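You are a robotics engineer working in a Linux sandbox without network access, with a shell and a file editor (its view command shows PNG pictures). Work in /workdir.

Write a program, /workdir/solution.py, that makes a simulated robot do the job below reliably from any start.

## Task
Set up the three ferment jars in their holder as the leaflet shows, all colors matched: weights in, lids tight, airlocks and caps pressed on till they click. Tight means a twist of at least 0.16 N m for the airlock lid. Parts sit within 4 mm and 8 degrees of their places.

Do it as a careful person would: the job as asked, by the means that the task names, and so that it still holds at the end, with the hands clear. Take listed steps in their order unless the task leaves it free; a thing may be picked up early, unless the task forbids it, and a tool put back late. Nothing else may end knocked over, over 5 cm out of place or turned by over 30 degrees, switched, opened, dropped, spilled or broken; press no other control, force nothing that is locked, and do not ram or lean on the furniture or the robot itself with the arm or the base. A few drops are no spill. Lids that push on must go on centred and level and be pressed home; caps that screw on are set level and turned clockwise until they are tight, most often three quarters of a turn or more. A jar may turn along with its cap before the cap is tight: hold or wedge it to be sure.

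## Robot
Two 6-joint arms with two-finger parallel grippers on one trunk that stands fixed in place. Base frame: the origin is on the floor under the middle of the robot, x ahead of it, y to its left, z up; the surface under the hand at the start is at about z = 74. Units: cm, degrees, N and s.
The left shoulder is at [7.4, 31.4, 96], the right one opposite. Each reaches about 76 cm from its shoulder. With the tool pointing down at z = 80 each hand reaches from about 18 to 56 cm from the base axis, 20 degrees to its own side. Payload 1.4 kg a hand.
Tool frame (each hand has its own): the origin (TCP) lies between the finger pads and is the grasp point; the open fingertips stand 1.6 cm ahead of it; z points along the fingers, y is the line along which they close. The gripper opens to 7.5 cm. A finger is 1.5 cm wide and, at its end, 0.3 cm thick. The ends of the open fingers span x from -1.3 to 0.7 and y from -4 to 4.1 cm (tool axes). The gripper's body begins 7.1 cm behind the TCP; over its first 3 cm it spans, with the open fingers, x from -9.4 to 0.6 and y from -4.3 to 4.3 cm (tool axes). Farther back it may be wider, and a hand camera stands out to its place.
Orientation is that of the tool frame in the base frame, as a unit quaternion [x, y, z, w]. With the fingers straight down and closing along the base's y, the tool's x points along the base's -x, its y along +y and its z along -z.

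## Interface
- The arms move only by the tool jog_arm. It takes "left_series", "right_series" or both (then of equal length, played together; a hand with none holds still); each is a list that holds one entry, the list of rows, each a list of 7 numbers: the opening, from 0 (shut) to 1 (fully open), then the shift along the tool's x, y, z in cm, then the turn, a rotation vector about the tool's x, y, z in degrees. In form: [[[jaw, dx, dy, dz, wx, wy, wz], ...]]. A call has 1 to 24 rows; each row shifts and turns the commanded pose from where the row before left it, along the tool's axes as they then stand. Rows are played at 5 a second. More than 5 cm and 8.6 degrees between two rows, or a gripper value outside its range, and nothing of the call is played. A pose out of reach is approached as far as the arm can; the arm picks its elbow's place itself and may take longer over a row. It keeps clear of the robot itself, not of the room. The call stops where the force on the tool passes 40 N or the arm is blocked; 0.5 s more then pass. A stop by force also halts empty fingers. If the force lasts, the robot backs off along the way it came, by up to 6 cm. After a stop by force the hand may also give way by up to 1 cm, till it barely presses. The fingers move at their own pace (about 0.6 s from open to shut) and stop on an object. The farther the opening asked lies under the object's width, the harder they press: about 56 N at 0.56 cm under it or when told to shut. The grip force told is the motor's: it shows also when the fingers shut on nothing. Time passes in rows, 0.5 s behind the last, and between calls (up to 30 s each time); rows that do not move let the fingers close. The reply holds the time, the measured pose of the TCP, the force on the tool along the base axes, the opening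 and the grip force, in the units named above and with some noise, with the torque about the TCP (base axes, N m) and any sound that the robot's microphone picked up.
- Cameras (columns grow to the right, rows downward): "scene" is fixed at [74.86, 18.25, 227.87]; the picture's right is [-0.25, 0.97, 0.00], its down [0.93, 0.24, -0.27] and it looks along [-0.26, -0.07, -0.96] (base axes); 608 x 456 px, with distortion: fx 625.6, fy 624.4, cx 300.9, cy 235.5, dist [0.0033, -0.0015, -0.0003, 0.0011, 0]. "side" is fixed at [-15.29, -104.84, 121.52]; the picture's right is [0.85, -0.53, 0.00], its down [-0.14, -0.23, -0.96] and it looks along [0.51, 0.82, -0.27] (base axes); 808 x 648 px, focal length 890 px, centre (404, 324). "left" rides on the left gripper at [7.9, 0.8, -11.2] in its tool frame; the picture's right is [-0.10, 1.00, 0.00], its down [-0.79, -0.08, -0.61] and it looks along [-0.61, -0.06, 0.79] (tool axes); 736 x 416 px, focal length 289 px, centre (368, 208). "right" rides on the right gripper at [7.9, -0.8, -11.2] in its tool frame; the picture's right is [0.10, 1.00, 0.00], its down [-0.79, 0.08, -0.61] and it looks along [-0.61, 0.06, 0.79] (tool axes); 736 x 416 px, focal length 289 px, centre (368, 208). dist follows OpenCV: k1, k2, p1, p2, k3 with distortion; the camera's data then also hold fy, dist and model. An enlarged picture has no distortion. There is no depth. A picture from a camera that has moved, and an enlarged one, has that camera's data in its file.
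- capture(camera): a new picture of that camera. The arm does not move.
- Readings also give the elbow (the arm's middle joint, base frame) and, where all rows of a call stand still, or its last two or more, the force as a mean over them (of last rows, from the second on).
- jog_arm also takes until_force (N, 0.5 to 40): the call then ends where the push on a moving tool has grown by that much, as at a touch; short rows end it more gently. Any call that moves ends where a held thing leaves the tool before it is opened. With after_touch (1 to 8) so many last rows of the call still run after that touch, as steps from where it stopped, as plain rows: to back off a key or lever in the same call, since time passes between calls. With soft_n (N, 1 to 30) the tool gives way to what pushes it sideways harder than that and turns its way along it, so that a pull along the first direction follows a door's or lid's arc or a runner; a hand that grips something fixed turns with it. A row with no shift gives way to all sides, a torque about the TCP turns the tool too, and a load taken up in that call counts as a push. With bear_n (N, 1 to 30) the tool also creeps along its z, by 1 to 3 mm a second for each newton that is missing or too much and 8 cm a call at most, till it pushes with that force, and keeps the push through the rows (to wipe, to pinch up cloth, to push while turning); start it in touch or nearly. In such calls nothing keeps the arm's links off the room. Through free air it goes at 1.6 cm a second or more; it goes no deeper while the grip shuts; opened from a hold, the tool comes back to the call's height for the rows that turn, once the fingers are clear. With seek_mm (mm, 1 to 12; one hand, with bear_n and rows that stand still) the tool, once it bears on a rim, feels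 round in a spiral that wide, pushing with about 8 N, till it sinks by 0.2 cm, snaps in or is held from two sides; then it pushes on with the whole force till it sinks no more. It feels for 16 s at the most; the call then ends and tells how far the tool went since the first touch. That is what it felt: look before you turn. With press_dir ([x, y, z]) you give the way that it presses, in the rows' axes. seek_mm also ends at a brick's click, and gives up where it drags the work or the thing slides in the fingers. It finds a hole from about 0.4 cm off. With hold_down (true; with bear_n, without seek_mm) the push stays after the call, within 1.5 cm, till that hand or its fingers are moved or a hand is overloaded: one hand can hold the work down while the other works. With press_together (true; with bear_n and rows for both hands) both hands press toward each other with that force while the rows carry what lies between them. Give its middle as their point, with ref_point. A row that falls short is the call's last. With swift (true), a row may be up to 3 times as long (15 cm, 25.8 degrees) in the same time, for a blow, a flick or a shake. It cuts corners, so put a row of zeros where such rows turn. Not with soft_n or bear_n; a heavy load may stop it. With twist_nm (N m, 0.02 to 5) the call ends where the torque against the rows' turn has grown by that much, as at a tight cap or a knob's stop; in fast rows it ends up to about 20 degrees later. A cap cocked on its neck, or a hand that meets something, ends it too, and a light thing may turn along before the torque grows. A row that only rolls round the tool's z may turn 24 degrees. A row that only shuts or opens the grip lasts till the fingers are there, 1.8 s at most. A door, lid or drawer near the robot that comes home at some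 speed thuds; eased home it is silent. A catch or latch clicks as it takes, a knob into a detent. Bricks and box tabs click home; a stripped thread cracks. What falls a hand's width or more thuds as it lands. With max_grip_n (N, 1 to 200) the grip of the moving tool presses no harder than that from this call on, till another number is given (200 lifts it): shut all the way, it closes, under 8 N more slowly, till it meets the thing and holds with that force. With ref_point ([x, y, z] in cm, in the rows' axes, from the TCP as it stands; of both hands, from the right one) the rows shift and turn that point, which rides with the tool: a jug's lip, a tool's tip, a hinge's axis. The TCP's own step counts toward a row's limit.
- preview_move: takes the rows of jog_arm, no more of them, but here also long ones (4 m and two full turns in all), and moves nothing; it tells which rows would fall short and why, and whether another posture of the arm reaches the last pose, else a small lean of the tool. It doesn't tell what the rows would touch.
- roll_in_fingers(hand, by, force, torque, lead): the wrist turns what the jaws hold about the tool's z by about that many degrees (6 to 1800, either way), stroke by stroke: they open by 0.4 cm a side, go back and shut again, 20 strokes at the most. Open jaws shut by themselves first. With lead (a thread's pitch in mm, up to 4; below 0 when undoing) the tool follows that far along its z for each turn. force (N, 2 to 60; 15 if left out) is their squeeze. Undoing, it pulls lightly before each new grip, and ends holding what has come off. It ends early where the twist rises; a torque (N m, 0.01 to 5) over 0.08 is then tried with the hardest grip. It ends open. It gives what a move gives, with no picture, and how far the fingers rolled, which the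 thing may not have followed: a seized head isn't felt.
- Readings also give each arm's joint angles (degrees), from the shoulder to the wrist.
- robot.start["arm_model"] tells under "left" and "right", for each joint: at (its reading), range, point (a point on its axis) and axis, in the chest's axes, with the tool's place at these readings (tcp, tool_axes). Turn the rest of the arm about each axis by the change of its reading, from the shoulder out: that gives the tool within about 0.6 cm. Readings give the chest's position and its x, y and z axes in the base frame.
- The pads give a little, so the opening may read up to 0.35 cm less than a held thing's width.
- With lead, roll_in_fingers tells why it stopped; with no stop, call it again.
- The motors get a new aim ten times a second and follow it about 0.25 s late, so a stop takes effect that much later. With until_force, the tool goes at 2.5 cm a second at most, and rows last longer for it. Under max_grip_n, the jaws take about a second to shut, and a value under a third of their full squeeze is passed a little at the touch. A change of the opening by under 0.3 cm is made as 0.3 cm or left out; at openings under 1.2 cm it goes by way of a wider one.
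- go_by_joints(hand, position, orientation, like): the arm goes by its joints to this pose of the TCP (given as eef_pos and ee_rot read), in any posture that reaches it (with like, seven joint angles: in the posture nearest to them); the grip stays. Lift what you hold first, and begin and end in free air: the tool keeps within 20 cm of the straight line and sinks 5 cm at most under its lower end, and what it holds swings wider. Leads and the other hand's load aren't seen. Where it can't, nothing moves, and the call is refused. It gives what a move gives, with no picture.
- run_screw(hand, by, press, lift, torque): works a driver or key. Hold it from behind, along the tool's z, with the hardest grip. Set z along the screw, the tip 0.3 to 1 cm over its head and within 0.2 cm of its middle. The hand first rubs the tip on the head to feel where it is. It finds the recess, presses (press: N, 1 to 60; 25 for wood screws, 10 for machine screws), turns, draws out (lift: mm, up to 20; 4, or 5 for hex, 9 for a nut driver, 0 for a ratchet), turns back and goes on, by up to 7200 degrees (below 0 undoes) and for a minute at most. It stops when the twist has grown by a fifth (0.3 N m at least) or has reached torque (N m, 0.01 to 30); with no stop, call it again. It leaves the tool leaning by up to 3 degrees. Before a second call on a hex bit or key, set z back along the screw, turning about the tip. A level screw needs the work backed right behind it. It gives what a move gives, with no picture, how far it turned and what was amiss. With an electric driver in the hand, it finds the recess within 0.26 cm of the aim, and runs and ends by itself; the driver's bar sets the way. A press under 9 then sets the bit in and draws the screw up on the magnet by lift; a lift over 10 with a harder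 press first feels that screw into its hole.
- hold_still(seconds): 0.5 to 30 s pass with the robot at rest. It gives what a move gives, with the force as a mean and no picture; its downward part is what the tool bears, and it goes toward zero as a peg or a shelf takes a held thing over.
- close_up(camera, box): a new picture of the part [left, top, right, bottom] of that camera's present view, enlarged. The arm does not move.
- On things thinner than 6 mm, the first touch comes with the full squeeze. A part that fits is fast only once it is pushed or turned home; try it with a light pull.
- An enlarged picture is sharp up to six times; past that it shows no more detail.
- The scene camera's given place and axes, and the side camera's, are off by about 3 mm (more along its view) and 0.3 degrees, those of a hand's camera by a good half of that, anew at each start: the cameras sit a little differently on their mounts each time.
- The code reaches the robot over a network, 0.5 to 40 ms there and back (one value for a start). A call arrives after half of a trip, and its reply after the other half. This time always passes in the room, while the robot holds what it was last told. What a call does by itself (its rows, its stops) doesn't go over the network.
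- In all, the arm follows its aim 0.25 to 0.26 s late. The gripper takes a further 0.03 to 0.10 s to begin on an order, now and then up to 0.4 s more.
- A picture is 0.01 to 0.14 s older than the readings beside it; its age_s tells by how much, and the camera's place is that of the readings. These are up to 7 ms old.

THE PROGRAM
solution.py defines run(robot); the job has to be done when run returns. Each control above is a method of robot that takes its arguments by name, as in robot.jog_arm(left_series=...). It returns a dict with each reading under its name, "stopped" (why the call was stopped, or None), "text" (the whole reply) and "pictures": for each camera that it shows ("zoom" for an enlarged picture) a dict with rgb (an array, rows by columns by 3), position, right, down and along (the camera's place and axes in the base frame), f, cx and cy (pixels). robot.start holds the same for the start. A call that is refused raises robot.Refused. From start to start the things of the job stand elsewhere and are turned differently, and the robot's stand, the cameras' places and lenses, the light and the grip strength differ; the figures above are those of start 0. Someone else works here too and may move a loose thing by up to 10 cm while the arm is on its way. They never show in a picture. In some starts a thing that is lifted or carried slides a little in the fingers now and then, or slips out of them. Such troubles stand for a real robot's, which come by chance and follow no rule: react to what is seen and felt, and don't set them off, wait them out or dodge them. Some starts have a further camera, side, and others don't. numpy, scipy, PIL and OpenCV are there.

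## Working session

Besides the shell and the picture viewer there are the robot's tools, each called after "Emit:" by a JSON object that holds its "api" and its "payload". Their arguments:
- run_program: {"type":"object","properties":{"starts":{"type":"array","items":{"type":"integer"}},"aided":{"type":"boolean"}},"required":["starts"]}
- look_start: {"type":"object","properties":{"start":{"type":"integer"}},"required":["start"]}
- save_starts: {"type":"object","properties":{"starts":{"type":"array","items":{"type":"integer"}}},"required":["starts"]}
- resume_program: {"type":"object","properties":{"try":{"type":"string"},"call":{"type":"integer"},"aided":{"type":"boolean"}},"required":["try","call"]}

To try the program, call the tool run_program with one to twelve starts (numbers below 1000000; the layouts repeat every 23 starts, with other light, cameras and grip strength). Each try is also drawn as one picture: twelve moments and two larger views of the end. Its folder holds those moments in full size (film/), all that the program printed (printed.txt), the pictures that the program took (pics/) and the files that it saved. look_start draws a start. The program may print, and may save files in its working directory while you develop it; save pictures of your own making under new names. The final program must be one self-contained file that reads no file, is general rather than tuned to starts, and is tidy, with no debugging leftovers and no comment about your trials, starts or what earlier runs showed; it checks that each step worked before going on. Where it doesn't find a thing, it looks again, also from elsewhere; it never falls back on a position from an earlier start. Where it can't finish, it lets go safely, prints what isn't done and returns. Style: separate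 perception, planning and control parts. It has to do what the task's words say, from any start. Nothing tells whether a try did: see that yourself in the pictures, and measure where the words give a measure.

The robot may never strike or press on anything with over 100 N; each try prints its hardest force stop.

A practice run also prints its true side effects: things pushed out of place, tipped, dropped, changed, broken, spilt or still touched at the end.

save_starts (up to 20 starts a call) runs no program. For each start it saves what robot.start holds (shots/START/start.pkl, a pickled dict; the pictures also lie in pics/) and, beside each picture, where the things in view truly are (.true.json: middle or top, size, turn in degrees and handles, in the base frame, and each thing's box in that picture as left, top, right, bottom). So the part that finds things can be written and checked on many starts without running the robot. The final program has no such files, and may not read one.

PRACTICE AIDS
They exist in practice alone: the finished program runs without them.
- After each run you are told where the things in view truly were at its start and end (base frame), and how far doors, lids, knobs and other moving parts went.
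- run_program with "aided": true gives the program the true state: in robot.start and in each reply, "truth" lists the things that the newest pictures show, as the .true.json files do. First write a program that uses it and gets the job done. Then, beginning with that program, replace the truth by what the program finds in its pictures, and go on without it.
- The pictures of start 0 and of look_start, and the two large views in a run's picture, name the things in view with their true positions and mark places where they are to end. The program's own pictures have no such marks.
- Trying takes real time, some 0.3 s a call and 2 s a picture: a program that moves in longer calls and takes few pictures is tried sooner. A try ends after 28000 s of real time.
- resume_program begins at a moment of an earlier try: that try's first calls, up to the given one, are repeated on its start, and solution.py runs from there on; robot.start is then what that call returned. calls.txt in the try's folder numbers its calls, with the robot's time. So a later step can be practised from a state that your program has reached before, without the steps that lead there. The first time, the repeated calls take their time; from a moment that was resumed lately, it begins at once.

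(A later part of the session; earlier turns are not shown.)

Emit:
{"api": "run_program", "payload": {"starts": [142,143,144,145,146,147,148,149,150,151,152,153], "aided": true}}

```text
start 142: the program ran to its end; ended at 672 s after 355 calls; force stops 0; side effects: none; picture: runs/026_start142/film.png
truly, at the start (base frame, cm): jar holder middle [52.0, 12.9, 74.9], turned -4.0 degrees; cabbage ferment jar middle [56.6, 44.4, 80.2], turned -106.0 degrees; pickling weight middle [44.3, 54.0, 76.2], turned 177.0 degrees; beet ferment jar middle [59.9, 31.1, 80.2], turned 70.0 degrees; pickling weight middle [43.8, 46.1, 76.2], turned -33.0 degrees; carrot ferment jar middle [55.2, 56.5, 80.2], turned 135.0 degrees; pickling weight middle [49.4, 33.3, 76.2], turned -138.0 degrees; airlock lid middle [51.4, -26.0, 76.1], turned -11.0 degrees; airlock middle [70.9, -9.6, 75.6], turned 164.0 degrees; airlock cap middle [44.8, -15.3, 75.5], turned 4.0 degrees; airlock lid middle [54.0, -7.5, 76.1], turned 90.0 degrees; airlock middle [61.4, 4.4, 75.6], turned -58.0 degrees; airlock cap middle [43.8, -23.1, 75.5], turned 83.0 degrees; airlock lid middle [55.7, -15.9, 76.1], turned 12.0 degrees; airlock middle [57.8, -20.0, 76.4], turned 130.0 degrees; airlock cap middle [44.8, -7.6, 75.5], turned 138.0 degrees
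truly, at the end (base frame, cm): jar holder middle [52.0, 12.9, 74.9], turned -4.0 degrees; cabbage ferment jar middle [56.6, 44.4, 80.2], turned -106.0 degrees; pickling weight middle [33.4, 50.7, 75.4], turned 123.0 degrees; beet ferment jar middle [59.9, 31.1, 80.2], turned 70.0 degrees; pickling weight middle [43.8, 46.1, 76.2], turned -33.0 degrees; carrot ferment jar middle [55.2, 56.5, 80.2], turned 135.0 degrees; pickling weight middle [49.4, 33.3, 76.2], turned -138.0 degrees; airlock lid middle [51.4, -26.0, 76.1], turned -11.0 degrees; airlock middle [70.9, -9.6, 75.6], turned 164.0 degrees; airlock cap middle [39.2, -34.7, 74.7], turned -43.0 degrees; airlock lid middle [54.0, -7.5, 76.1], turned 90.0 degrees; airlock middle [61.4, 4.4, 75.6], turned -58.0 degrees; airlock cap middle [29.2, 5.2, 74.7], turned -110.0 degrees; airlock lid middle [31.4, -10.5, 75.3], turned -111.0 degrees; airlock middle [57.8, -20.0, 76.4], turned 130.0 degrees; airlock cap middle [44.8, -7.6, 75.5], turned 138.0 degrees
Not done: green jar, purple jar, orange jar, weight, weight, weight, green lid, purple lid, orange lid, green airlock, purple airlock, orange airlock, green cap, purple cap, orange cap.

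start 143: the program ran to its end; ended at 672 s after 371 calls; force stops 1, the hardest at 40 N; side effects: none; picture: runs/026_start143/film.png
truly, at the start (base frame, cm): jar holder middle [47.0, 19.0, 74.9], turned -90.0 degrees; cabbage ferment jar middle [60.6, 51.7, 79.9], turned 176.0 degrees; pickling weight middle [45.9, 57.7, 76.2], turned -71.0 degrees; beet ferment jar middle [59.9, 38.7, 80.0], turned -123.0 degrees; pickling weight middle [46.5, 48.2, 76.2], turned -42.0 degrees; carrot ferment jar middle [56.9, 64.3, 79.9], turned 32.0 degrees; pickling weight middle [38.1, 48.7, 76.0], turned 81.0 degrees; airlock lid middle [49.0, -20.5, 76.1], turned 90.0 degrees; airlock middle [55.7, -7.2, 76.4], turned -114.0 degrees; airlock cap middle [41.0, -11.5, 75.5], turned 90.0 degrees; airlock lid middle [49.0, -2.5, 76.1], turned 90.0 degrees; airlock middle [55.2, -16.7, 76.4], turned -127.0 degrees; airlock cap middle [38.8, -18.6, 75.5], turned -56.0 degrees; airlock lid middle [49.0, -11.5, 76.1], turned 90.0 degrees; airlock middle [61.2, -32.9, 75.6], turned 92.0 degrees; airlock cap middle [39.9, 0.0, 75.5], turned 16.0 degrees
truly, at the end (base frame, cm): jar holder middle [47.0, 19.0, 74.9], turned -90.0 degrees; cabbage ferment jar middle [60.6, 51.7, 79.9], turned 176.0 degrees; pickling weight middle [45.9, 57.7, 76.2], turned -71.0 degrees; beet ferment jar middle [59.9, 38.7, 80.0], turned -123.0 degrees; pickling weight middle [46.5, 48.2, 76.2], turned -43.0 degrees; carrot ferment jar middle [27.1, 50.4, 76.9], turned 120.0 degrees; pickling weight middle [27.6, -14.0, 75.4], turned 85.0 degrees; airlock lid middle [38.6, -39.0, 75.3], turned 2.0 degrees; airlock middle [55.7, -7.2, 76.4], turned -114.0 degrees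; airlock cap middle [41.0, -11.5, 75.5], turned 90.0 degrees; airlock lid middle [49.0, -2.5, 76.1], turned 90.0 degrees; airlock middle [55.2, -16.7, 76.4], turned -127.0 degrees; airlock cap middle [27.2, 5.5, 74.7], turned 27.0 degrees; airlock lid middle [49.0, -11.5, 76.1], turned 90.0 degrees; airlock middle [61.2, -32.9, 75.6], turned 92.0 degrees; airlock cap middle [28.3, -4.9, 74.7], turned -37.0 degrees
Not done: green jar, purple jar, orange jar, weight, weight, weight, green lid, purple lid, orange lid, green airlock, purple airlock, orange airlock, green cap, purple cap, orange cap.

start 144: the program crashed; ended at 151 s after 84 calls; force stops 0; side effects: none; picture: runs/026_start144/film.png
truly, at the start (base frame, cm): jar holder middle [56.0, 12.4, 74.9], turned -156.0 degrees; cabbage ferment jar middle [66.0, 44.3, 79.9], turned -168.0 degrees; pickling weight middle [45.7, 54.4, 76.2], turned -21.0 degrees; beet ferment jar middle [59.5, 35.5, 80.2], turned -90.0 degrees; pickling weight middle [44.5, 41.9, 76.2], turned -11.0 degrees; carrot ferment jar middle [61.0, 59.3, 79.9], turned 60.0 degrees; pickling weight middle [52.4, 32.6, 76.2], turned -15.0 degrees; airlock lid middle [53.1, -25.2, 76.1], turned 87.0 degrees; airlock middle [70.9, -6.6, 75.6], turned 177.0 degrees; airlock cap middle [43.6, -16.5, 75.5], turned -75.0 degrees; airlock lid middle [57.5, -8.1, 76.1], turned -9.0 degrees; airlock middle [62.1, -19.7, 76.4], turned 93.0 degrees; airlock cap middle [44.1, -24.8, 75.5], turned -56.0 degrees; airlock lid middle [53.5, -16.2, 76.1], turned 87.0 degrees; airlock middle [61.1, -25.6, 78.7], turned 87.0 degrees; airlock cap middle [43.7, -8.8, 75.5], turned 19.0 degrees
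truly, at the end (base frame, cm): jar holder middle [56.0, 12.4, 74.9], turned -156.0 degrees; cabbage ferment jar middle [66.0, 44.3, 79.9], turned -168.0 degrees; pickling weight middle [45.7, 54.4, 76.2], turned -21.0 degrees; beet ferment jar middle [59.5, 35.5, 80.2], turned -90.0 degrees; pickling weight middle [44.5, 41.9, 76.2], turned -11.0 degrees; carrot ferment jar middle [61.0, 59.3, 79.9], turned 60.0 degrees; pickling weight middle [39.3, 25.8, 75.3], turned -37.0 degrees; airlock lid middle [53.1, -25.2, 76.1], turned 87.0 degrees; airlock middle [70.9, -6.6, 75.6], turned 177.0 degrees; airlock cap middle [32.3, 7.1, 74.7], turned -115.0 degrees; airlock lid middle [22.9, -5.2, 75.3], turned 18.0 degrees; airlock middle [62.1, -19.7, 76.4], turned 93.0 degrees; airlock cap middle [44.1, -24.8, 75.5], turned -56.0 degrees; airlock lid middle [53.5, -16.2, 76.1], turned 87.0 degrees; airlock middle [61.1, -25.6, 78.7], turned 87.0 degrees; airlock cap middle [29.0, -4.8, 74.7], turned 9.0 degrees
Not done: green jar, purple jar, orange jar, weight, weight, weight, green lid, purple lid, orange lid, green airlock, purple airlock, orange airlock, green cap, purple cap, orange cap.
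Traceback (most recent call last):
  File "/workdir/exp_upset.py", line 30, in run
    try: upset(job,part,45 if part.kind=='jar' else 130,0.5+2*((START+i)%3)*(part.kind!='jar'))
         ~~~~~^^^^^^^^^^^^^^^^^^^^^^^^^^^^^^^^^^^^^^^^^^^^^^^^^^^^^^^^^^^^^^^^^^^^^^^^^^^^^^^^^
  File "/workdir/exp_upset.py", line 13, in upset
    try: spot=plan_set_down(arm,things)
              ~~~~~~~~~~~~~^^^^^^^^^^^^
  File "/workdir/lib.py", line 1847, in plan_set_down
    places, crowding = free_places(things)
                       ~~~~~~~~~~~^^^^^^^^
  File "/workdir/lib.py", line 1736, in free_places
    room = clearance(np.array([pose(place) for place in grid]), ring, things, False)
  File "/workdir/lib.py", line 1540, in clearance
    corners = apply(T, shape.corners)
  File "/workdir/lib.py", line 54, in apply
    return np.asarray(points, float) @ T[:3, :3].T + T[:3, 3]
                                       ~^^^^^^^^
TypeError: 'NoneType' object is not subscriptable

start 145: the program ran to its end; ended at 659 s after 356 calls; force stops 0; side effects: none; picture: runs/026_start145/film.png
truly, at the start (base frame, cm): jar holder middle [41.7, 5.6, 74.9], turned 19.0 degrees; cabbage ferment jar middle [55.3, 36.0, 80.2], turned -81.0 degrees; pickling weight middle [46.6, 42.0, 76.2], turned 90.0 degrees; beet ferment jar middle [59.9, 19.9, 79.8], turned -16.0 degrees; pickling weight middle [39.3, 32.8, 76.0], turned -168.0 degrees; carrot ferment jar middle [60.2, 45.7, 79.9], turned -13.0 degrees; pickling weight middle [44.0, 22.5, 76.2], turned 167.0 degrees; airlock lid middle [49.0, -35.5, 76.1], turned 90.0 degrees; airlock middle [59.4, -20.1, 76.4], turned 122.0 degrees; airlock cap middle [38.7, -23.3, 75.5], turned 131.0 degrees; airlock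 lid middle [52.2, -14.5, 76.1], turned 142.0 degrees; airlock middle [60.7, -29.7, 76.2], turned 38.0 degrees; airlock cap middle [39.1, -33.0, 75.5], turned 170.0 degrees; airlock lid middle [47.6, -27.3, 76.1], turned 69.0 degrees; airlock middle [57.0, -35.5, 78.7], turned 90.0 degrees; airlock cap middle [40.3, -12.2, 75.2], turned 125.0 degrees
truly, at the end (base frame, cm): jar holder middle [41.7, 5.6, 74.9], turned 19.0 degrees; cabbage ferment jar middle [55.3, 36.0, 80.2], turned -81.0 degrees; pickling weight middle [28.9, 50.0, 75.3], turned -107.0 degrees; beet ferment jar middle [34.8, 19.3, 76.9], turned 5.0 degrees; pickling weight middle [39.3, 32.8, 76.0], turned -168.0 degrees; carrot ferment jar middle [60.2, 45.7, 79.9], turned -13.0 degrees; pickling weight middle [44.0, 22.5, 76.2], turned 167.0 degrees; airlock lid middle [49.0, -35.5, 76.1], turned 90.0 degrees; airlock middle [59.4, -20.1, 76.4], turned 122.0 degrees; airlock cap middle [28.6, 13.6, 74.7], turned 38.0 degrees; airlock lid middle [52.2, -14.5, 76.1], turned 142.0 degrees; airlock middle [60.7, -29.7, 76.2], turned 38.0 degrees; airlock cap middle [29.2, -35.2, 74.7], turned 152.0 degrees; airlock lid middle [29.0, -10.4, 75.3], turned 161.0 degrees; airlock middle [57.0, -35.5, 78.7], turned 90.0 degrees; airlock cap middle [40.3, -12.2, 75.2], turned 125.0 degrees
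Not done: green jar, purple jar, orange jar, weight, weight, weight, green lid, purple lid, orange lid, green airlock, purple airlock, orange airlock, green cap, purple cap, orange cap.

start 146: the program ran to its end; ended at 547 s after 296 calls; force stops 1, the hardest at 40 N; side effects: none; picture: runs/026_start146/film.png
truly, at the start (base frame, cm): jar holder middle [51.5, 3.8, 74.9], turned -166.0 degrees; cabbage ferment jar middle [54.5, 29.5, 80.2], turned -90.0 degrees; pickling weight middle [38.0, 37.4, 76.0], turned -62.0 degrees; beet ferment jar middle [61.5, 20.4, 79.8], turned -10.0 degrees; pickling weight middle [53.1, 19.8, 76.2], turned -178.0 degrees; carrot ferment jar middle [61.0, 38.6, 79.9], turned -82.0 degrees; pickling weight middle [45.3, 27.7, 76.2], turned -169.0 degrees; airlock lid middle [50.8, -40.7, 76.1], turned -99.0 degrees; airlock middle [63.1, -20.0, 75.6], turned 22.0 degrees; airlock cap middle [39.7, -31.7, 75.5], turned -172.0 degrees; airlock lid middle [48.7, -21.2, 76.1], turned 90.0 degrees; airlock middle [56.8, -33.5, 76.4], turned 101.0 degrees; airlock cap middle [41.8, -40.2, 75.5], turned 75.0 degrees; airlock lid middle [48.7, -30.2, 76.1], turned 90.0 degrees; airlock middle [61.9, -44.8, 75.6], turned -40.0 degrees; airlock cap middle [41.5, -24.5, 75.5], turned -97.0 degrees
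truly, at the end (base frame, cm): jar holder middle [51.5, 3.8, 74.9], turned -166.0 degrees; cabbage ferment jar middle [54.5, 29.5, 80.2], turned -90.0 degrees; pickling weight middle [38.0, 37.4, 76.0], turned -62.0 degrees; beet ferment jar middle [61.5, 20.4, 79.8], turned -10.0 degrees; pickling weight middle [53.1, 19.8, 76.2], turned -178.0 degrees; carrot ferment jar middle [61.0, 38.6, 79.9], turned -82.0 degrees; pickling weight middle [28.7, 50.6, 75.4], turned -94.0 degrees; airlock lid middle [29.1, 10.4, 75.3], turned -83.0 degrees; airlock middle [63.1, -20.0, 75.6], turned 22.0 degrees; airlock cap middle [39.7, -31.6, 75.5], turned -172.0 degrees; airlock lid middle [48.7, -21.2, 76.1], turned 90.0 degrees; airlock middle [56.9, -33.5, 76.4], turned 100.0 degrees; airlock cap middle [48.1, -36.8, 75.5], turned 70.0 degrees; airlock lid middle [48.7, -30.2, 76.1], turned 90.0 degrees; airlock middle [61.9, -44.8, 75.6], turned -40.0 degrees; airlock cap middle [29.3, 0.6, 74.7], turned 159.0 degrees
Not done: green jar, purple jar, orange jar, weight, weight, weight, green lid, purple lid, orange lid, green airlock, purple airlock, orange airlock, green cap, purple cap, orange cap.

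start 147: the program ran to its end; ended at 596 s after 331 calls; force stops 0; side effects: none; picture: runs/026_start147/film.png
truly, at the start (base frame, cm): jar holder middle [54.8, 18.0, 74.9], turned 14.0 degrees; cabbage ferment jar middle [59.5, 44.5, 80.2], turned -90.0 degrees; pickling weight middle [43.3, 49.9, 76.1], turned -14.0 degrees; beet ferment jar middle [66.8, 34.3, 79.8], turned 5.0 degrees; pickling weight middle [45.2, 42.3, 76.2], turned -6.0 degrees; carrot ferment jar middle [62.8, 55.6, 80.2], turned -27.0 degrees; pickling weight middle [44.7, 32.3, 76.2], turned -102.0 degrees; airlock lid middle [53.6, -27.2, 76.1], turned 88.0 degrees; airlock middle [62.3, -2.3, 75.6], turned -176.0 degrees; airlock cap middle [44.7, -17.6, 75.5], turned 145.0 degrees; airlock lid middle [53.4, -5.8, 76.1], turned 91.0 degrees; airlock middle [61.3, -14.3, 76.4], turned 70.0 degrees; airlock cap middle [45.6, -27.0, 75.5], turned 88.0 degrees; airlock lid middle [53.9, -18.2, 76.1], turned 88.0 degrees; airlock middle [61.6, -27.4, 78.7], turned 88.0 degrees; airlock cap middle [44.2, -7.6, 75.5], turned -54.0 degrees
truly, at the end (base frame, cm): jar holder middle [54.8, 18.0, 74.9], turned 14.0 degrees; cabbage ferment jar middle [33.0, 50.2, 79.4], turned -149.0 degrees; pickling weight middle [43.4, 49.7, 76.1], turned -15.0 degrees; beet ferment jar middle [66.9, 34.3, 79.8], turned 3.0 degrees; pickling weight middle [45.4, 42.1, 76.2], turned -5.0 degrees; carrot ferment jar middle [62.8, 55.6, 80.2], turned -26.0 degrees; pickling weight middle [33.9, 34.7, 75.4], turned -100.0 degrees; airlock lid middle [53.6, -27.2, 76.1], turned 88.0 degrees; airlock middle [62.3, -2.3, 75.6], turned -176.0 degrees; airlock cap middle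 [29.1, -5.8, 74.7], turned 115.0 degrees; airlock lid middle [34.2, -13.9, 75.3], turned 148.0 degrees; airlock middle [61.3, -14.3, 76.4], turned 70.0 degrees; airlock cap middle [45.6, -27.0, 75.5], turned 88.0 degrees; airlock lid middle [53.9, -18.2, 76.1], turned 88.0 degrees; airlock middle [61.6, -27.4, 78.7], turned 88.0 degrees; airlock cap middle [34.3, 25.0, 74.7], turned 36.0 degrees
Not done: green jar, purple jar, orange jar, weight, weight, weight, green lid, purple lid, orange lid, green airlock, purple airlock, orange airlock, green cap, purple cap, orange cap.

start 148: the program crashed; ended at 112 s after 56 calls; force stops 0; side effects: none; picture: runs/026_start148/film.png
truly, at the start (base frame, cm): jar holder middle [41.7, 0.0, 74.9], turned 94.0 degrees; cabbage ferment jar middle [51.9, 31.4, 80.2], turned -10.0 degrees; pickling weight middle [40.5, 38.4, 76.2], turned 126.0 degrees; beet ferment jar middle [57.8, 19.2, 80.2], turned 168.0 degrees; pickling weight middle [38.8, 28.4, 76.2], turned 37.0 degrees; carrot ferment jar middle [60.5, 39.7, 80.0], turned -154.0 degrees; pickling weight middle [45.8, 19.1, 76.2], turned -9.0 degrees; airlock lid middle [45.2, -39.2, 76.1], turned 89.0 degrees; airlock middle [66.5, -25.1, 75.6], turned 174.0 degrees; airlock cap middle [39.3, -25.0, 75.5], turned -52.0 degrees; airlock lid middle [47.0, -23.7, 76.1], turned 78.0 degrees; airlock middle [65.5, -32.3, 75.6], turned 179.0 degrees; airlock cap middle [38.6, -40.2, 75.5], turned 0.0 degrees; airlock lid middle [51.7, -31.7, 76.1], turned 90.0 degrees; airlock middle [50.5, -40.4, 76.4], turned 178.0 degrees; airlock cap middle [58.8, -18.8, 75.3], turned 78.0 degrees
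truly, at the end (base frame, cm): jar holder middle [41.7, 0.0, 74.9], turned 94.0 degrees; cabbage ferment jar middle [51.9, 31.4, 80.2], turned -10.0 degrees; pickling weight middle [40.5, 38.4, 76.2], turned 126.0 degrees; beet ferment jar middle [57.8, 19.2, 80.2], turned 168.0 degrees; pickling weight middle [38.8, 28.4, 76.2], turned 37.0 degrees; carrot ferment jar middle [60.5, 39.7, 80.0], turned -154.0 degrees; pickling weight middle [28.4, 4.5, 75.4], turned -67.0 degrees; airlock lid middle [45.2, -39.2, 76.1], turned 89.0 degrees; airlock middle [66.5, -25.1, 75.6], turned 174.0 degrees; airlock cap middle [39.3, -25.0, 75.5], turned -52.0 degrees; airlock lid middle [47.0, -23.7, 76.1], turned 78.0 degrees; airlock middle [65.5, -32.3, 75.6], turned 179.0 degrees; airlock cap middle [38.6, -40.2, 75.5], turned -1.0 degrees; airlock lid middle [32.2, -16.0, 75.3], turned 49.0 degrees; airlock middle [50.4, -40.4, 76.4], turned 178.0 degrees; airlock cap middle [58.8, -18.8, 75.3], turned 78.0 degrees
Not done: green jar, purple jar, orange jar, weight, weight, weight, green lid, purple lid, orange lid, green airlock, purple airlock, orange airlock, green cap, purple cap, orange cap.
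Traceback (most recent call last):
  File "/workdir/exp_upset.py", line 30, in run
    try: upset(job,part,45 if part.kind=='jar' else 130,0.5+2*((START+i)%3)*(part.kind!='jar'))
         ~~~~~^^^^^^^^^^^^^^^^^^^^^^^^^^^^^^^^^^^^^^^^^^^^^^^^^^^^^^^^^^^^^^^^^^^^^^^^^^^^^^^^^
  File "/workdir/exp_upset.py", line 13, in upset
    try: spot=plan_set_down(arm,things)
              ~~~~~~~~~~~~~^^^^^^^^^^^^
  File "/workdir/lib.py", line 1847, in plan_set_down
    places, crowding = free_places(things)
                       ~~~~~~~~~~~^^^^^^^^
  File "/workdir/lib.py", line 1736, in free_places
    room = clearance(np.array([pose(place) for place in grid]), ring, things, False)
  File "/workdir/lib.py", line 1540, in clearance
    corners = apply(T, shape.corners)
  File "/workdir/lib.py", line 54, in apply
    return np.asarray(points, float) @ T[:3, :3].T + T[:3, 3]
                                       ~^^^^^^^^
TypeError: 'NoneType' object is not subscriptable

start 149: the program ran to its end; ended at 605 s after 321 calls; force stops 0; side effects: none; picture: runs/026_start149/film.png
truly, at the start (base frame, cm): jar holder middle [46.4, 13.6, 74.9], turned 11.0 degrees; cabbage ferment jar middle [59.7, 44.4, 80.2], turned -92.0 degrees; pickling weight middle [43.7, 53.4, 76.1], turned 104.0 degrees; beet ferment jar middle [50.2, 34.1, 80.2], turned -1.0 degrees; pickling weight middle [48.7, 44.7, 76.2], turned 88.0 degrees; carrot ferment jar middle [57.6, 54.5, 80.2], turned 133.0 degrees; pickling weight middle [42.8, 32.4, 76.0], turned -21.0 degrees; airlock lid middle [54.0, -25.5, 76.1], turned 90.0 degrees; airlock middle [71.5, -11.9, 75.6], turned 162.0 degrees; airlock cap middle [43.9, -13.1, 75.5], turned -167.0 degrees; airlock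 lid middle [54.0, -7.5, 76.1], turned 90.0 degrees; airlock middle [62.0, -20.3, 76.4], turned 82.0 degrees; airlock cap middle [46.0, -25.5, 75.5], turned 90.0 degrees; airlock lid middle [54.0, -16.5, 76.1], turned 90.0 degrees; airlock middle [62.0, -25.5, 78.7], turned 90.0 degrees; airlock cap middle [43.8, -6.6, 75.5], turned -36.0 degrees
truly, at the end (base frame, cm): jar holder middle [46.4, 13.6, 74.9], turned 11.0 degrees; cabbage ferment jar middle [59.7, 44.4, 80.2], turned -92.0 degrees; pickling weight middle [43.7, 53.4, 76.1], turned 104.0 degrees; beet ferment jar middle [50.2, 34.1, 80.2], turned -1.0 degrees; pickling weight middle [33.1, 33.9, 75.4], turned 80.0 degrees; carrot ferment jar middle [36.2, 45.5, 79.4], turned -147.0 degrees; pickling weight middle [42.8, 32.4, 76.0], turned -21.0 degrees; airlock lid middle [39.0, -35.8, 75.3], turned 53.0 degrees; airlock middle [71.5, -11.9, 75.6], turned 162.0 degrees; airlock cap middle [44.2, -12.9, 75.5], turned -167.0 degrees; airlock lid middle [54.3, -7.3, 76.1], turned 90.0 degrees; airlock middle [62.3, -20.3, 76.4], turned 81.0 degrees; airlock cap middle [33.6, -14.2, 74.7], turned 47.0 degrees; airlock lid middle [54.3, -16.3, 76.1], turned 90.0 degrees; airlock middle [62.4, -25.3, 78.7], turned 90.0 degrees; airlock cap middle [28.7, -4.7, 74.7], turned -72.0 degrees
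Not done: green jar, purple jar, orange jar, weight, weight, weight, green lid, purple lid, orange lid, green airlock, purple airlock, orange airlock, green cap, purple cap, orange cap.

start 150: the program ran to its end; ended at 556 s after 319 calls; force stops 0; side effects: none; picture: runs/026_start150/film.png
truly, at the start (base frame, cm): jar holder middle [47.7, 2.1, 74.9], turned -8.0 degrees; cabbage ferment jar middle [51.3, 40.5, 80.2], turned 116.0 degrees; pickling weight middle [46.9, 53.3, 76.0], turned -143.0 degrees; beet ferment jar middle [61.2, 28.9, 80.2], turned -138.0 degrees; pickling weight middle [66.3, 40.9, 75.4], turned 12.0 degrees; carrot ferment jar middle [57.8, 51.9, 80.2], turned -133.0 degrees; pickling weight middle [51.2, 31.1, 76.2], turned -178.0 degrees; airlock lid middle [54.0, -30.5, 76.1], turned 90.0 degrees; airlock middle [60.7, -16.3, 76.4], turned -121.0 degrees; airlock cap middle [45.5, -17.8, 75.5], turned 108.0 degrees; airlock lid middle [54.0, -12.5, 76.1], turned 90.0 degrees; airlock middle [71.9, -23.1, 75.6], turned 178.0 degrees; airlock cap middle [46.3, -32.2, 75.5], turned -154.0 degrees; airlock lid middle [54.0, -21.5, 76.1], turned 90.0 degrees; airlock middle [62.0, -30.5, 78.7], turned 90.0 degrees; airlock cap middle [45.9, -9.6, 75.5], turned -56.0 degrees
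truly, at the end (base frame, cm): jar holder middle [47.7, 2.1, 74.9], turned -8.0 degrees; cabbage ferment jar middle [51.3, 40.5, 80.2], turned 117.0 degrees; pickling weight middle [46.9, 53.3, 76.0], turned -143.0 degrees; beet ferment jar middle [61.3, 28.8, 80.2], turned -132.0 degrees; pickling weight middle [34.4, 52.2, 75.4], turned -92.0 degrees; carrot ferment jar middle [57.8, 51.9, 80.2], turned -132.0 degrees; pickling weight middle [51.2, 31.1, 76.2], turned -178.0 degrees; airlock lid middle [54.0, -30.5, 76.1], turned 90.0 degrees; airlock middle [60.7, -16.3, 76.4], turned -121.0 degrees; airlock cap middle [34.6, 20.4, 74.7], turned -106.0 degrees; airlock lid middle [34.4, -19.1, 75.3], turned 33.0 degrees; airlock middle [71.9, -23.1, 75.6], turned 178.0 degrees; airlock cap middle [46.3, -32.2, 75.5], turned -154.0 degrees; airlock lid middle [54.0, -21.5, 76.1], turned 90.0 degrees; airlock middle [62.0, -30.5, 78.7], turned 90.0 degrees; airlock cap middle [28.9, -9.6, 74.7], turned -95.0 degrees
Not done: green jar, purple jar, orange jar, weight, weight, weight, green lid, purple lid, orange lid, green airlock, purple airlock, orange airlock, green cap, purple cap, orange cap.

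start 151: the program crashed; ended at 141 s after 75 calls; force stops 0; side effects: none; picture: runs/026_start151/film.png
truly, at the start (base frame, cm): jar holder middle [51.1, 1.5, 74.9], turned 19.0 degrees; cabbage ferment jar middle [53.9, 32.6, 80.2], turned -97.0 degrees; pickling weight middle [40.6, 42.3, 76.2], turned 132.0 degrees; beet ferment jar middle [56.9, 23.4, 80.2], turned 88.0 degrees; pickling weight middle [43.0, 34.0, 76.2], turned 83.0 degrees; carrot ferment jar middle [50.9, 44.3, 80.2], turned -163.0 degrees; pickling weight middle [39.0, 26.1, 76.2], turned 150.0 degrees; airlock lid middle [48.9, -36.1, 76.1], turned 86.0 degrees; airlock middle [61.7, -3.9, 75.6], turned 79.0 degrees; airlock cap middle [41.5, -23.3, 75.5], turned 177.0 degrees; airlock lid middle [50.2, -18.1, 76.1], turned 86.0 degrees; airlock middle [56.5, -23.5, 76.4], turned 80.0 degrees; airlock cap middle [39.1, -31.4, 75.5], turned -164.0 degrees; airlock lid middle [49.6, -27.1, 76.1], turned 86.0 degrees; airlock middle [56.6, -32.8, 76.7], turned 123.0 degrees; airlock cap middle [42.2, -17.6, 75.5], turned 86.0 degrees
truly, at the end (base frame, cm): jar holder middle [51.1, 1.5, 74.9], turned 19.0 degrees; cabbage ferment jar middle [53.9, 32.6, 80.2], turned -97.0 degrees; pickling weight middle [40.6, 42.3, 76.2], turned 132.0 degrees; beet ferment jar middle [34.0, 14.5, 76.9], turned -30.0 degrees; pickling weight middle [28.7, 50.5, 75.4], turned -107.0 degrees; carrot ferment jar middle [50.9, 44.3, 80.2], turned -163.0 degrees; pickling weight middle [39.0, 26.1, 76.2], turned 150.0 degrees; airlock lid middle [48.9, -36.1, 76.1], turned 86.0 degrees; airlock middle [61.7, -3.9, 75.6], turned 79.0 degrees; airlock cap middle [41.5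, -23.3, 75.5], turned 177.0 degrees; airlock lid middle [50.2, -18.1, 76.1], turned 86.0 degrees; airlock middle [56.6, -23.2, 76.4], turned 73.0 degrees; airlock cap middle [39.1, -31.4, 75.5], turned -164.0 degrees; airlock lid middle [39.0, -15.7, 76.3], turned 19.0 degrees; airlock middle [56.6, -32.8, 76.7], turned 126.0 degrees; airlock cap middle [42.9, -17.8, 75.5], turned 85.0 degrees
Not done: green jar, purple jar, orange jar, weight, weight, weight, green lid, purple lid, orange lid, green airlock, purple airlock, orange airlock, green cap, purple cap, orange cap.
Traceback (most recent call last):
  File "/workdir/exp_upset.py", line 30, in run
    try: upset(job,part,45 if part.kind=='jar' else 130,0.5+2*((START+i)%3)*(part.kind!='jar'))
         ~~~~~^^^^^^^^^^^^^^^^^^^^^^^^^^^^^^^^^^^^^^^^^^^^^^^^^^^^^^^^^^^^^^^^^^^^^^^^^^^^^^^^^
  File "/workdir/exp_upset.py", line 13, in upset
    try: spot=plan_set_down(arm,things)
              ~~~~~~~~~~~~~^^^^^^^^^^^^
  File "/workdir/lib.py", line 1847, in plan_set_down
    places, crowding = free_places(things)
                       ~~~~~~~~~~~^^^^^^^^
  File "/workdir/lib.py", line 1736, in free_places
    room = clearance(np.array([pose(place) for place in grid]), ring, things, False)
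  File "/workdir/lib.py", line 1540, in clearance
    corners = apply(T, shape.corners)
  File "/workdir/lib.py", line 54, in apply
    return np.asarray(points, float) @ T[:3, :3].T + T[:3, 3]
                                       ~^^^^^^^^
TypeError: 'NoneType' object is not subscriptable

start 152: the program ran to its end; ended at 580 s after 303 calls; force stops 0; side effects: none; picture: runs/026_start152/film.png
truly, at the start (base frame, cm): jar holder middle [53.0, 20.6, 74.9], turned 4.0 degrees; cabbage ferment jar middle [53.6, 45.0, 80.2], turned -89.0 degrees; pickling weight middle [41.2, 56.0, 76.2], turned -40.0 degrees; beet ferment jar middle [60.1, 34.5, 79.9], turned -117.0 degrees; pickling weight middle [43.5, 46.5, 76.2], turned -24.0 degrees; carrot ferment jar middle [54.9, 55.6, 80.2], turned 83.0 degrees; pickling weight middle [38.8, 36.7, 76.2], turned 45.0 degrees; airlock lid middle [47.4, -27.3, 76.1], turned -97.0 degrees; airlock middle [60.5, -3.7, 76.3], turned 64.0 degrees; airlock cap middle [41.0, -16.5, 75.5], turned 90.0 degrees; airlock lid middle [49.2, -3.1, 76.0], turned 27.0 degrees; airlock middle [56.5, -21.9, 76.4], turned -107.0 degrees; airlock cap middle [39.8, -22.7, 75.5], turned 42.0 degrees; airlock lid middle [48.0, -16.0, 76.1], turned 169.0 degrees; airlock middle [57.0, -25.5, 78.7], turned 90.0 degrees; airlock cap middle [38.5, -6.7, 75.5], turned 61.0 degrees
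truly, at the end (base frame, cm): jar holder middle [53.0, 20.6, 74.9], turned 4.0 degrees; cabbage ferment jar middle [53.6, 45.0, 80.2], turned -89.0 degrees; pickling weight middle [41.2, 56.0, 76.2], turned -40.0 degrees; beet ferment jar middle [60.1, 34.5, 79.9], turned -117.0 degrees; pickling weight middle [44.1, 37.3, 76.2], turned -18.0 degrees; carrot ferment jar middle [54.9, 55.6, 80.2], turned 83.0 degrees; pickling weight middle [38.8, 36.7, 76.2], turned 45.0 degrees; airlock lid middle [33.4, -36.0, 75.3], turned -126.0 degrees; airlock middle [60.5, -3.7, 76.3], turned 64.0 degrees; airlock cap middle [41.0, -16.5, 75.5], turned 90.0 degrees; airlock lid middle [49.2, -3.1, 76.0], turned 27.0 degrees; airlock middle [56.5, -21.9, 76.4], turned -107.0 degrees; airlock cap middle [28.8, -5.5, 74.7], turned -69.0 degrees; airlock lid middle [48.0, -16.0, 76.1], turned 169.0 degrees; airlock middle [57.0, -25.5, 78.7], turned 90.0 degrees; airlock cap middle [28.3, 4.9, 74.7], turned -31.0 degrees
Not done: green jar, purple jar, orange jar, weight, weight, weight, green lid, purple lid, orange lid, green airlock, purple airlock, orange airlock, green cap, purple cap, orange cap.

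start 153: the program ran to its end; ended at 679 s after 371 calls; force stops 0; side effects: none; picture: runs/026_start153/film.png
truly, at the start (base frame, cm): jar holder middle [47.4, 18.8, 74.9], turned -5.0 degrees; cabbage ferment jar middle [61.2, 43.7, 79.9], turned -170.0 degrees; pickling weight middle [39.8, 58.2, 76.1], turned -105.0 degrees; beet ferment jar middle [59.4, 29.4, 79.8], turned 12.0 degrees; pickling weight middle [40.4, 46.6, 76.2], turned -4.0 degrees; carrot ferment jar middle [47.6, 51.3, 80.2], turned -10.0 degrees; pickling weight middle [50.1, 33.1, 76.2], turned -89.0 degrees; airlock lid middle [49.0, -25.5, 76.1], turned 90.0 degrees; airlock middle [57.0, -10.8, 76.4], turned 87.0 degrees; airlock cap middle [41.0, -16.5, 75.5], turned 90.0 degrees; airlock lid middle [53.6, -4.0, 76.1], turned -21.0 degrees; airlock middle [57.0, -16.5, 78.7], turned 90.0 degrees; airlock cap middle [41.0, -25.5, 75.5], turned 90.0 degrees; airlock lid middle [49.0, -16.5, 76.1], turned 90.0 degrees; airlock middle [57.0, -25.5, 78.7], turned 90.0 degrees; airlock cap middle [41.0, -7.5, 75.5], turned 90.0 degrees
truly, at the end (base frame, cm): jar holder middle [47.4, 18.8, 74.9], turned -5.0 degrees; cabbage ferment jar middle [28.3, 50.4, 76.9], turned -60.0 degrees; pickling weight middle [29.4, 34.3, 75.4], turned -100.0 degrees; beet ferment jar middle [59.4, 29.4, 79.8], turned 12.0 degrees; pickling weight middle [40.4, 46.6, 76.2], turned -4.0 degrees; carrot ferment jar middle [47.6, 51.3, 80.2], turned -10.0 degrees; pickling weight middle [50.1, 33.1, 76.2], turned -89.0 degrees; airlock lid middle [49.0, -25.5, 76.1], turned 90.0 degrees; airlock middle [57.1, -10.8, 76.4], turned 80.0 degrees; airlock cap middle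 [40.4, 4.8, 74.7], turned 48.0 degrees; airlock lid middle [31.8, 0.0, 75.3], turned 59.0 degrees; airlock middle [57.0, -16.5, 78.7], turned 90.0 degrees; airlock cap middle [41.0, -25.5, 75.5], turned 90.0 degrees; airlock lid middle [49.0, -16.5, 76.1], turned 90.0 degrees; airlock middle [57.0, -25.5, 78.7], turned 90.0 degrees; airlock cap middle [34.3, -35.9, 74.7], turned -113.0 degrees
Not done: green jar, purple jar, orange jar, weight, weight, weight, green lid, purple lid, orange lid, green airlock, purple airlock, orange airlock, green cap, purple cap, orange cap.
```

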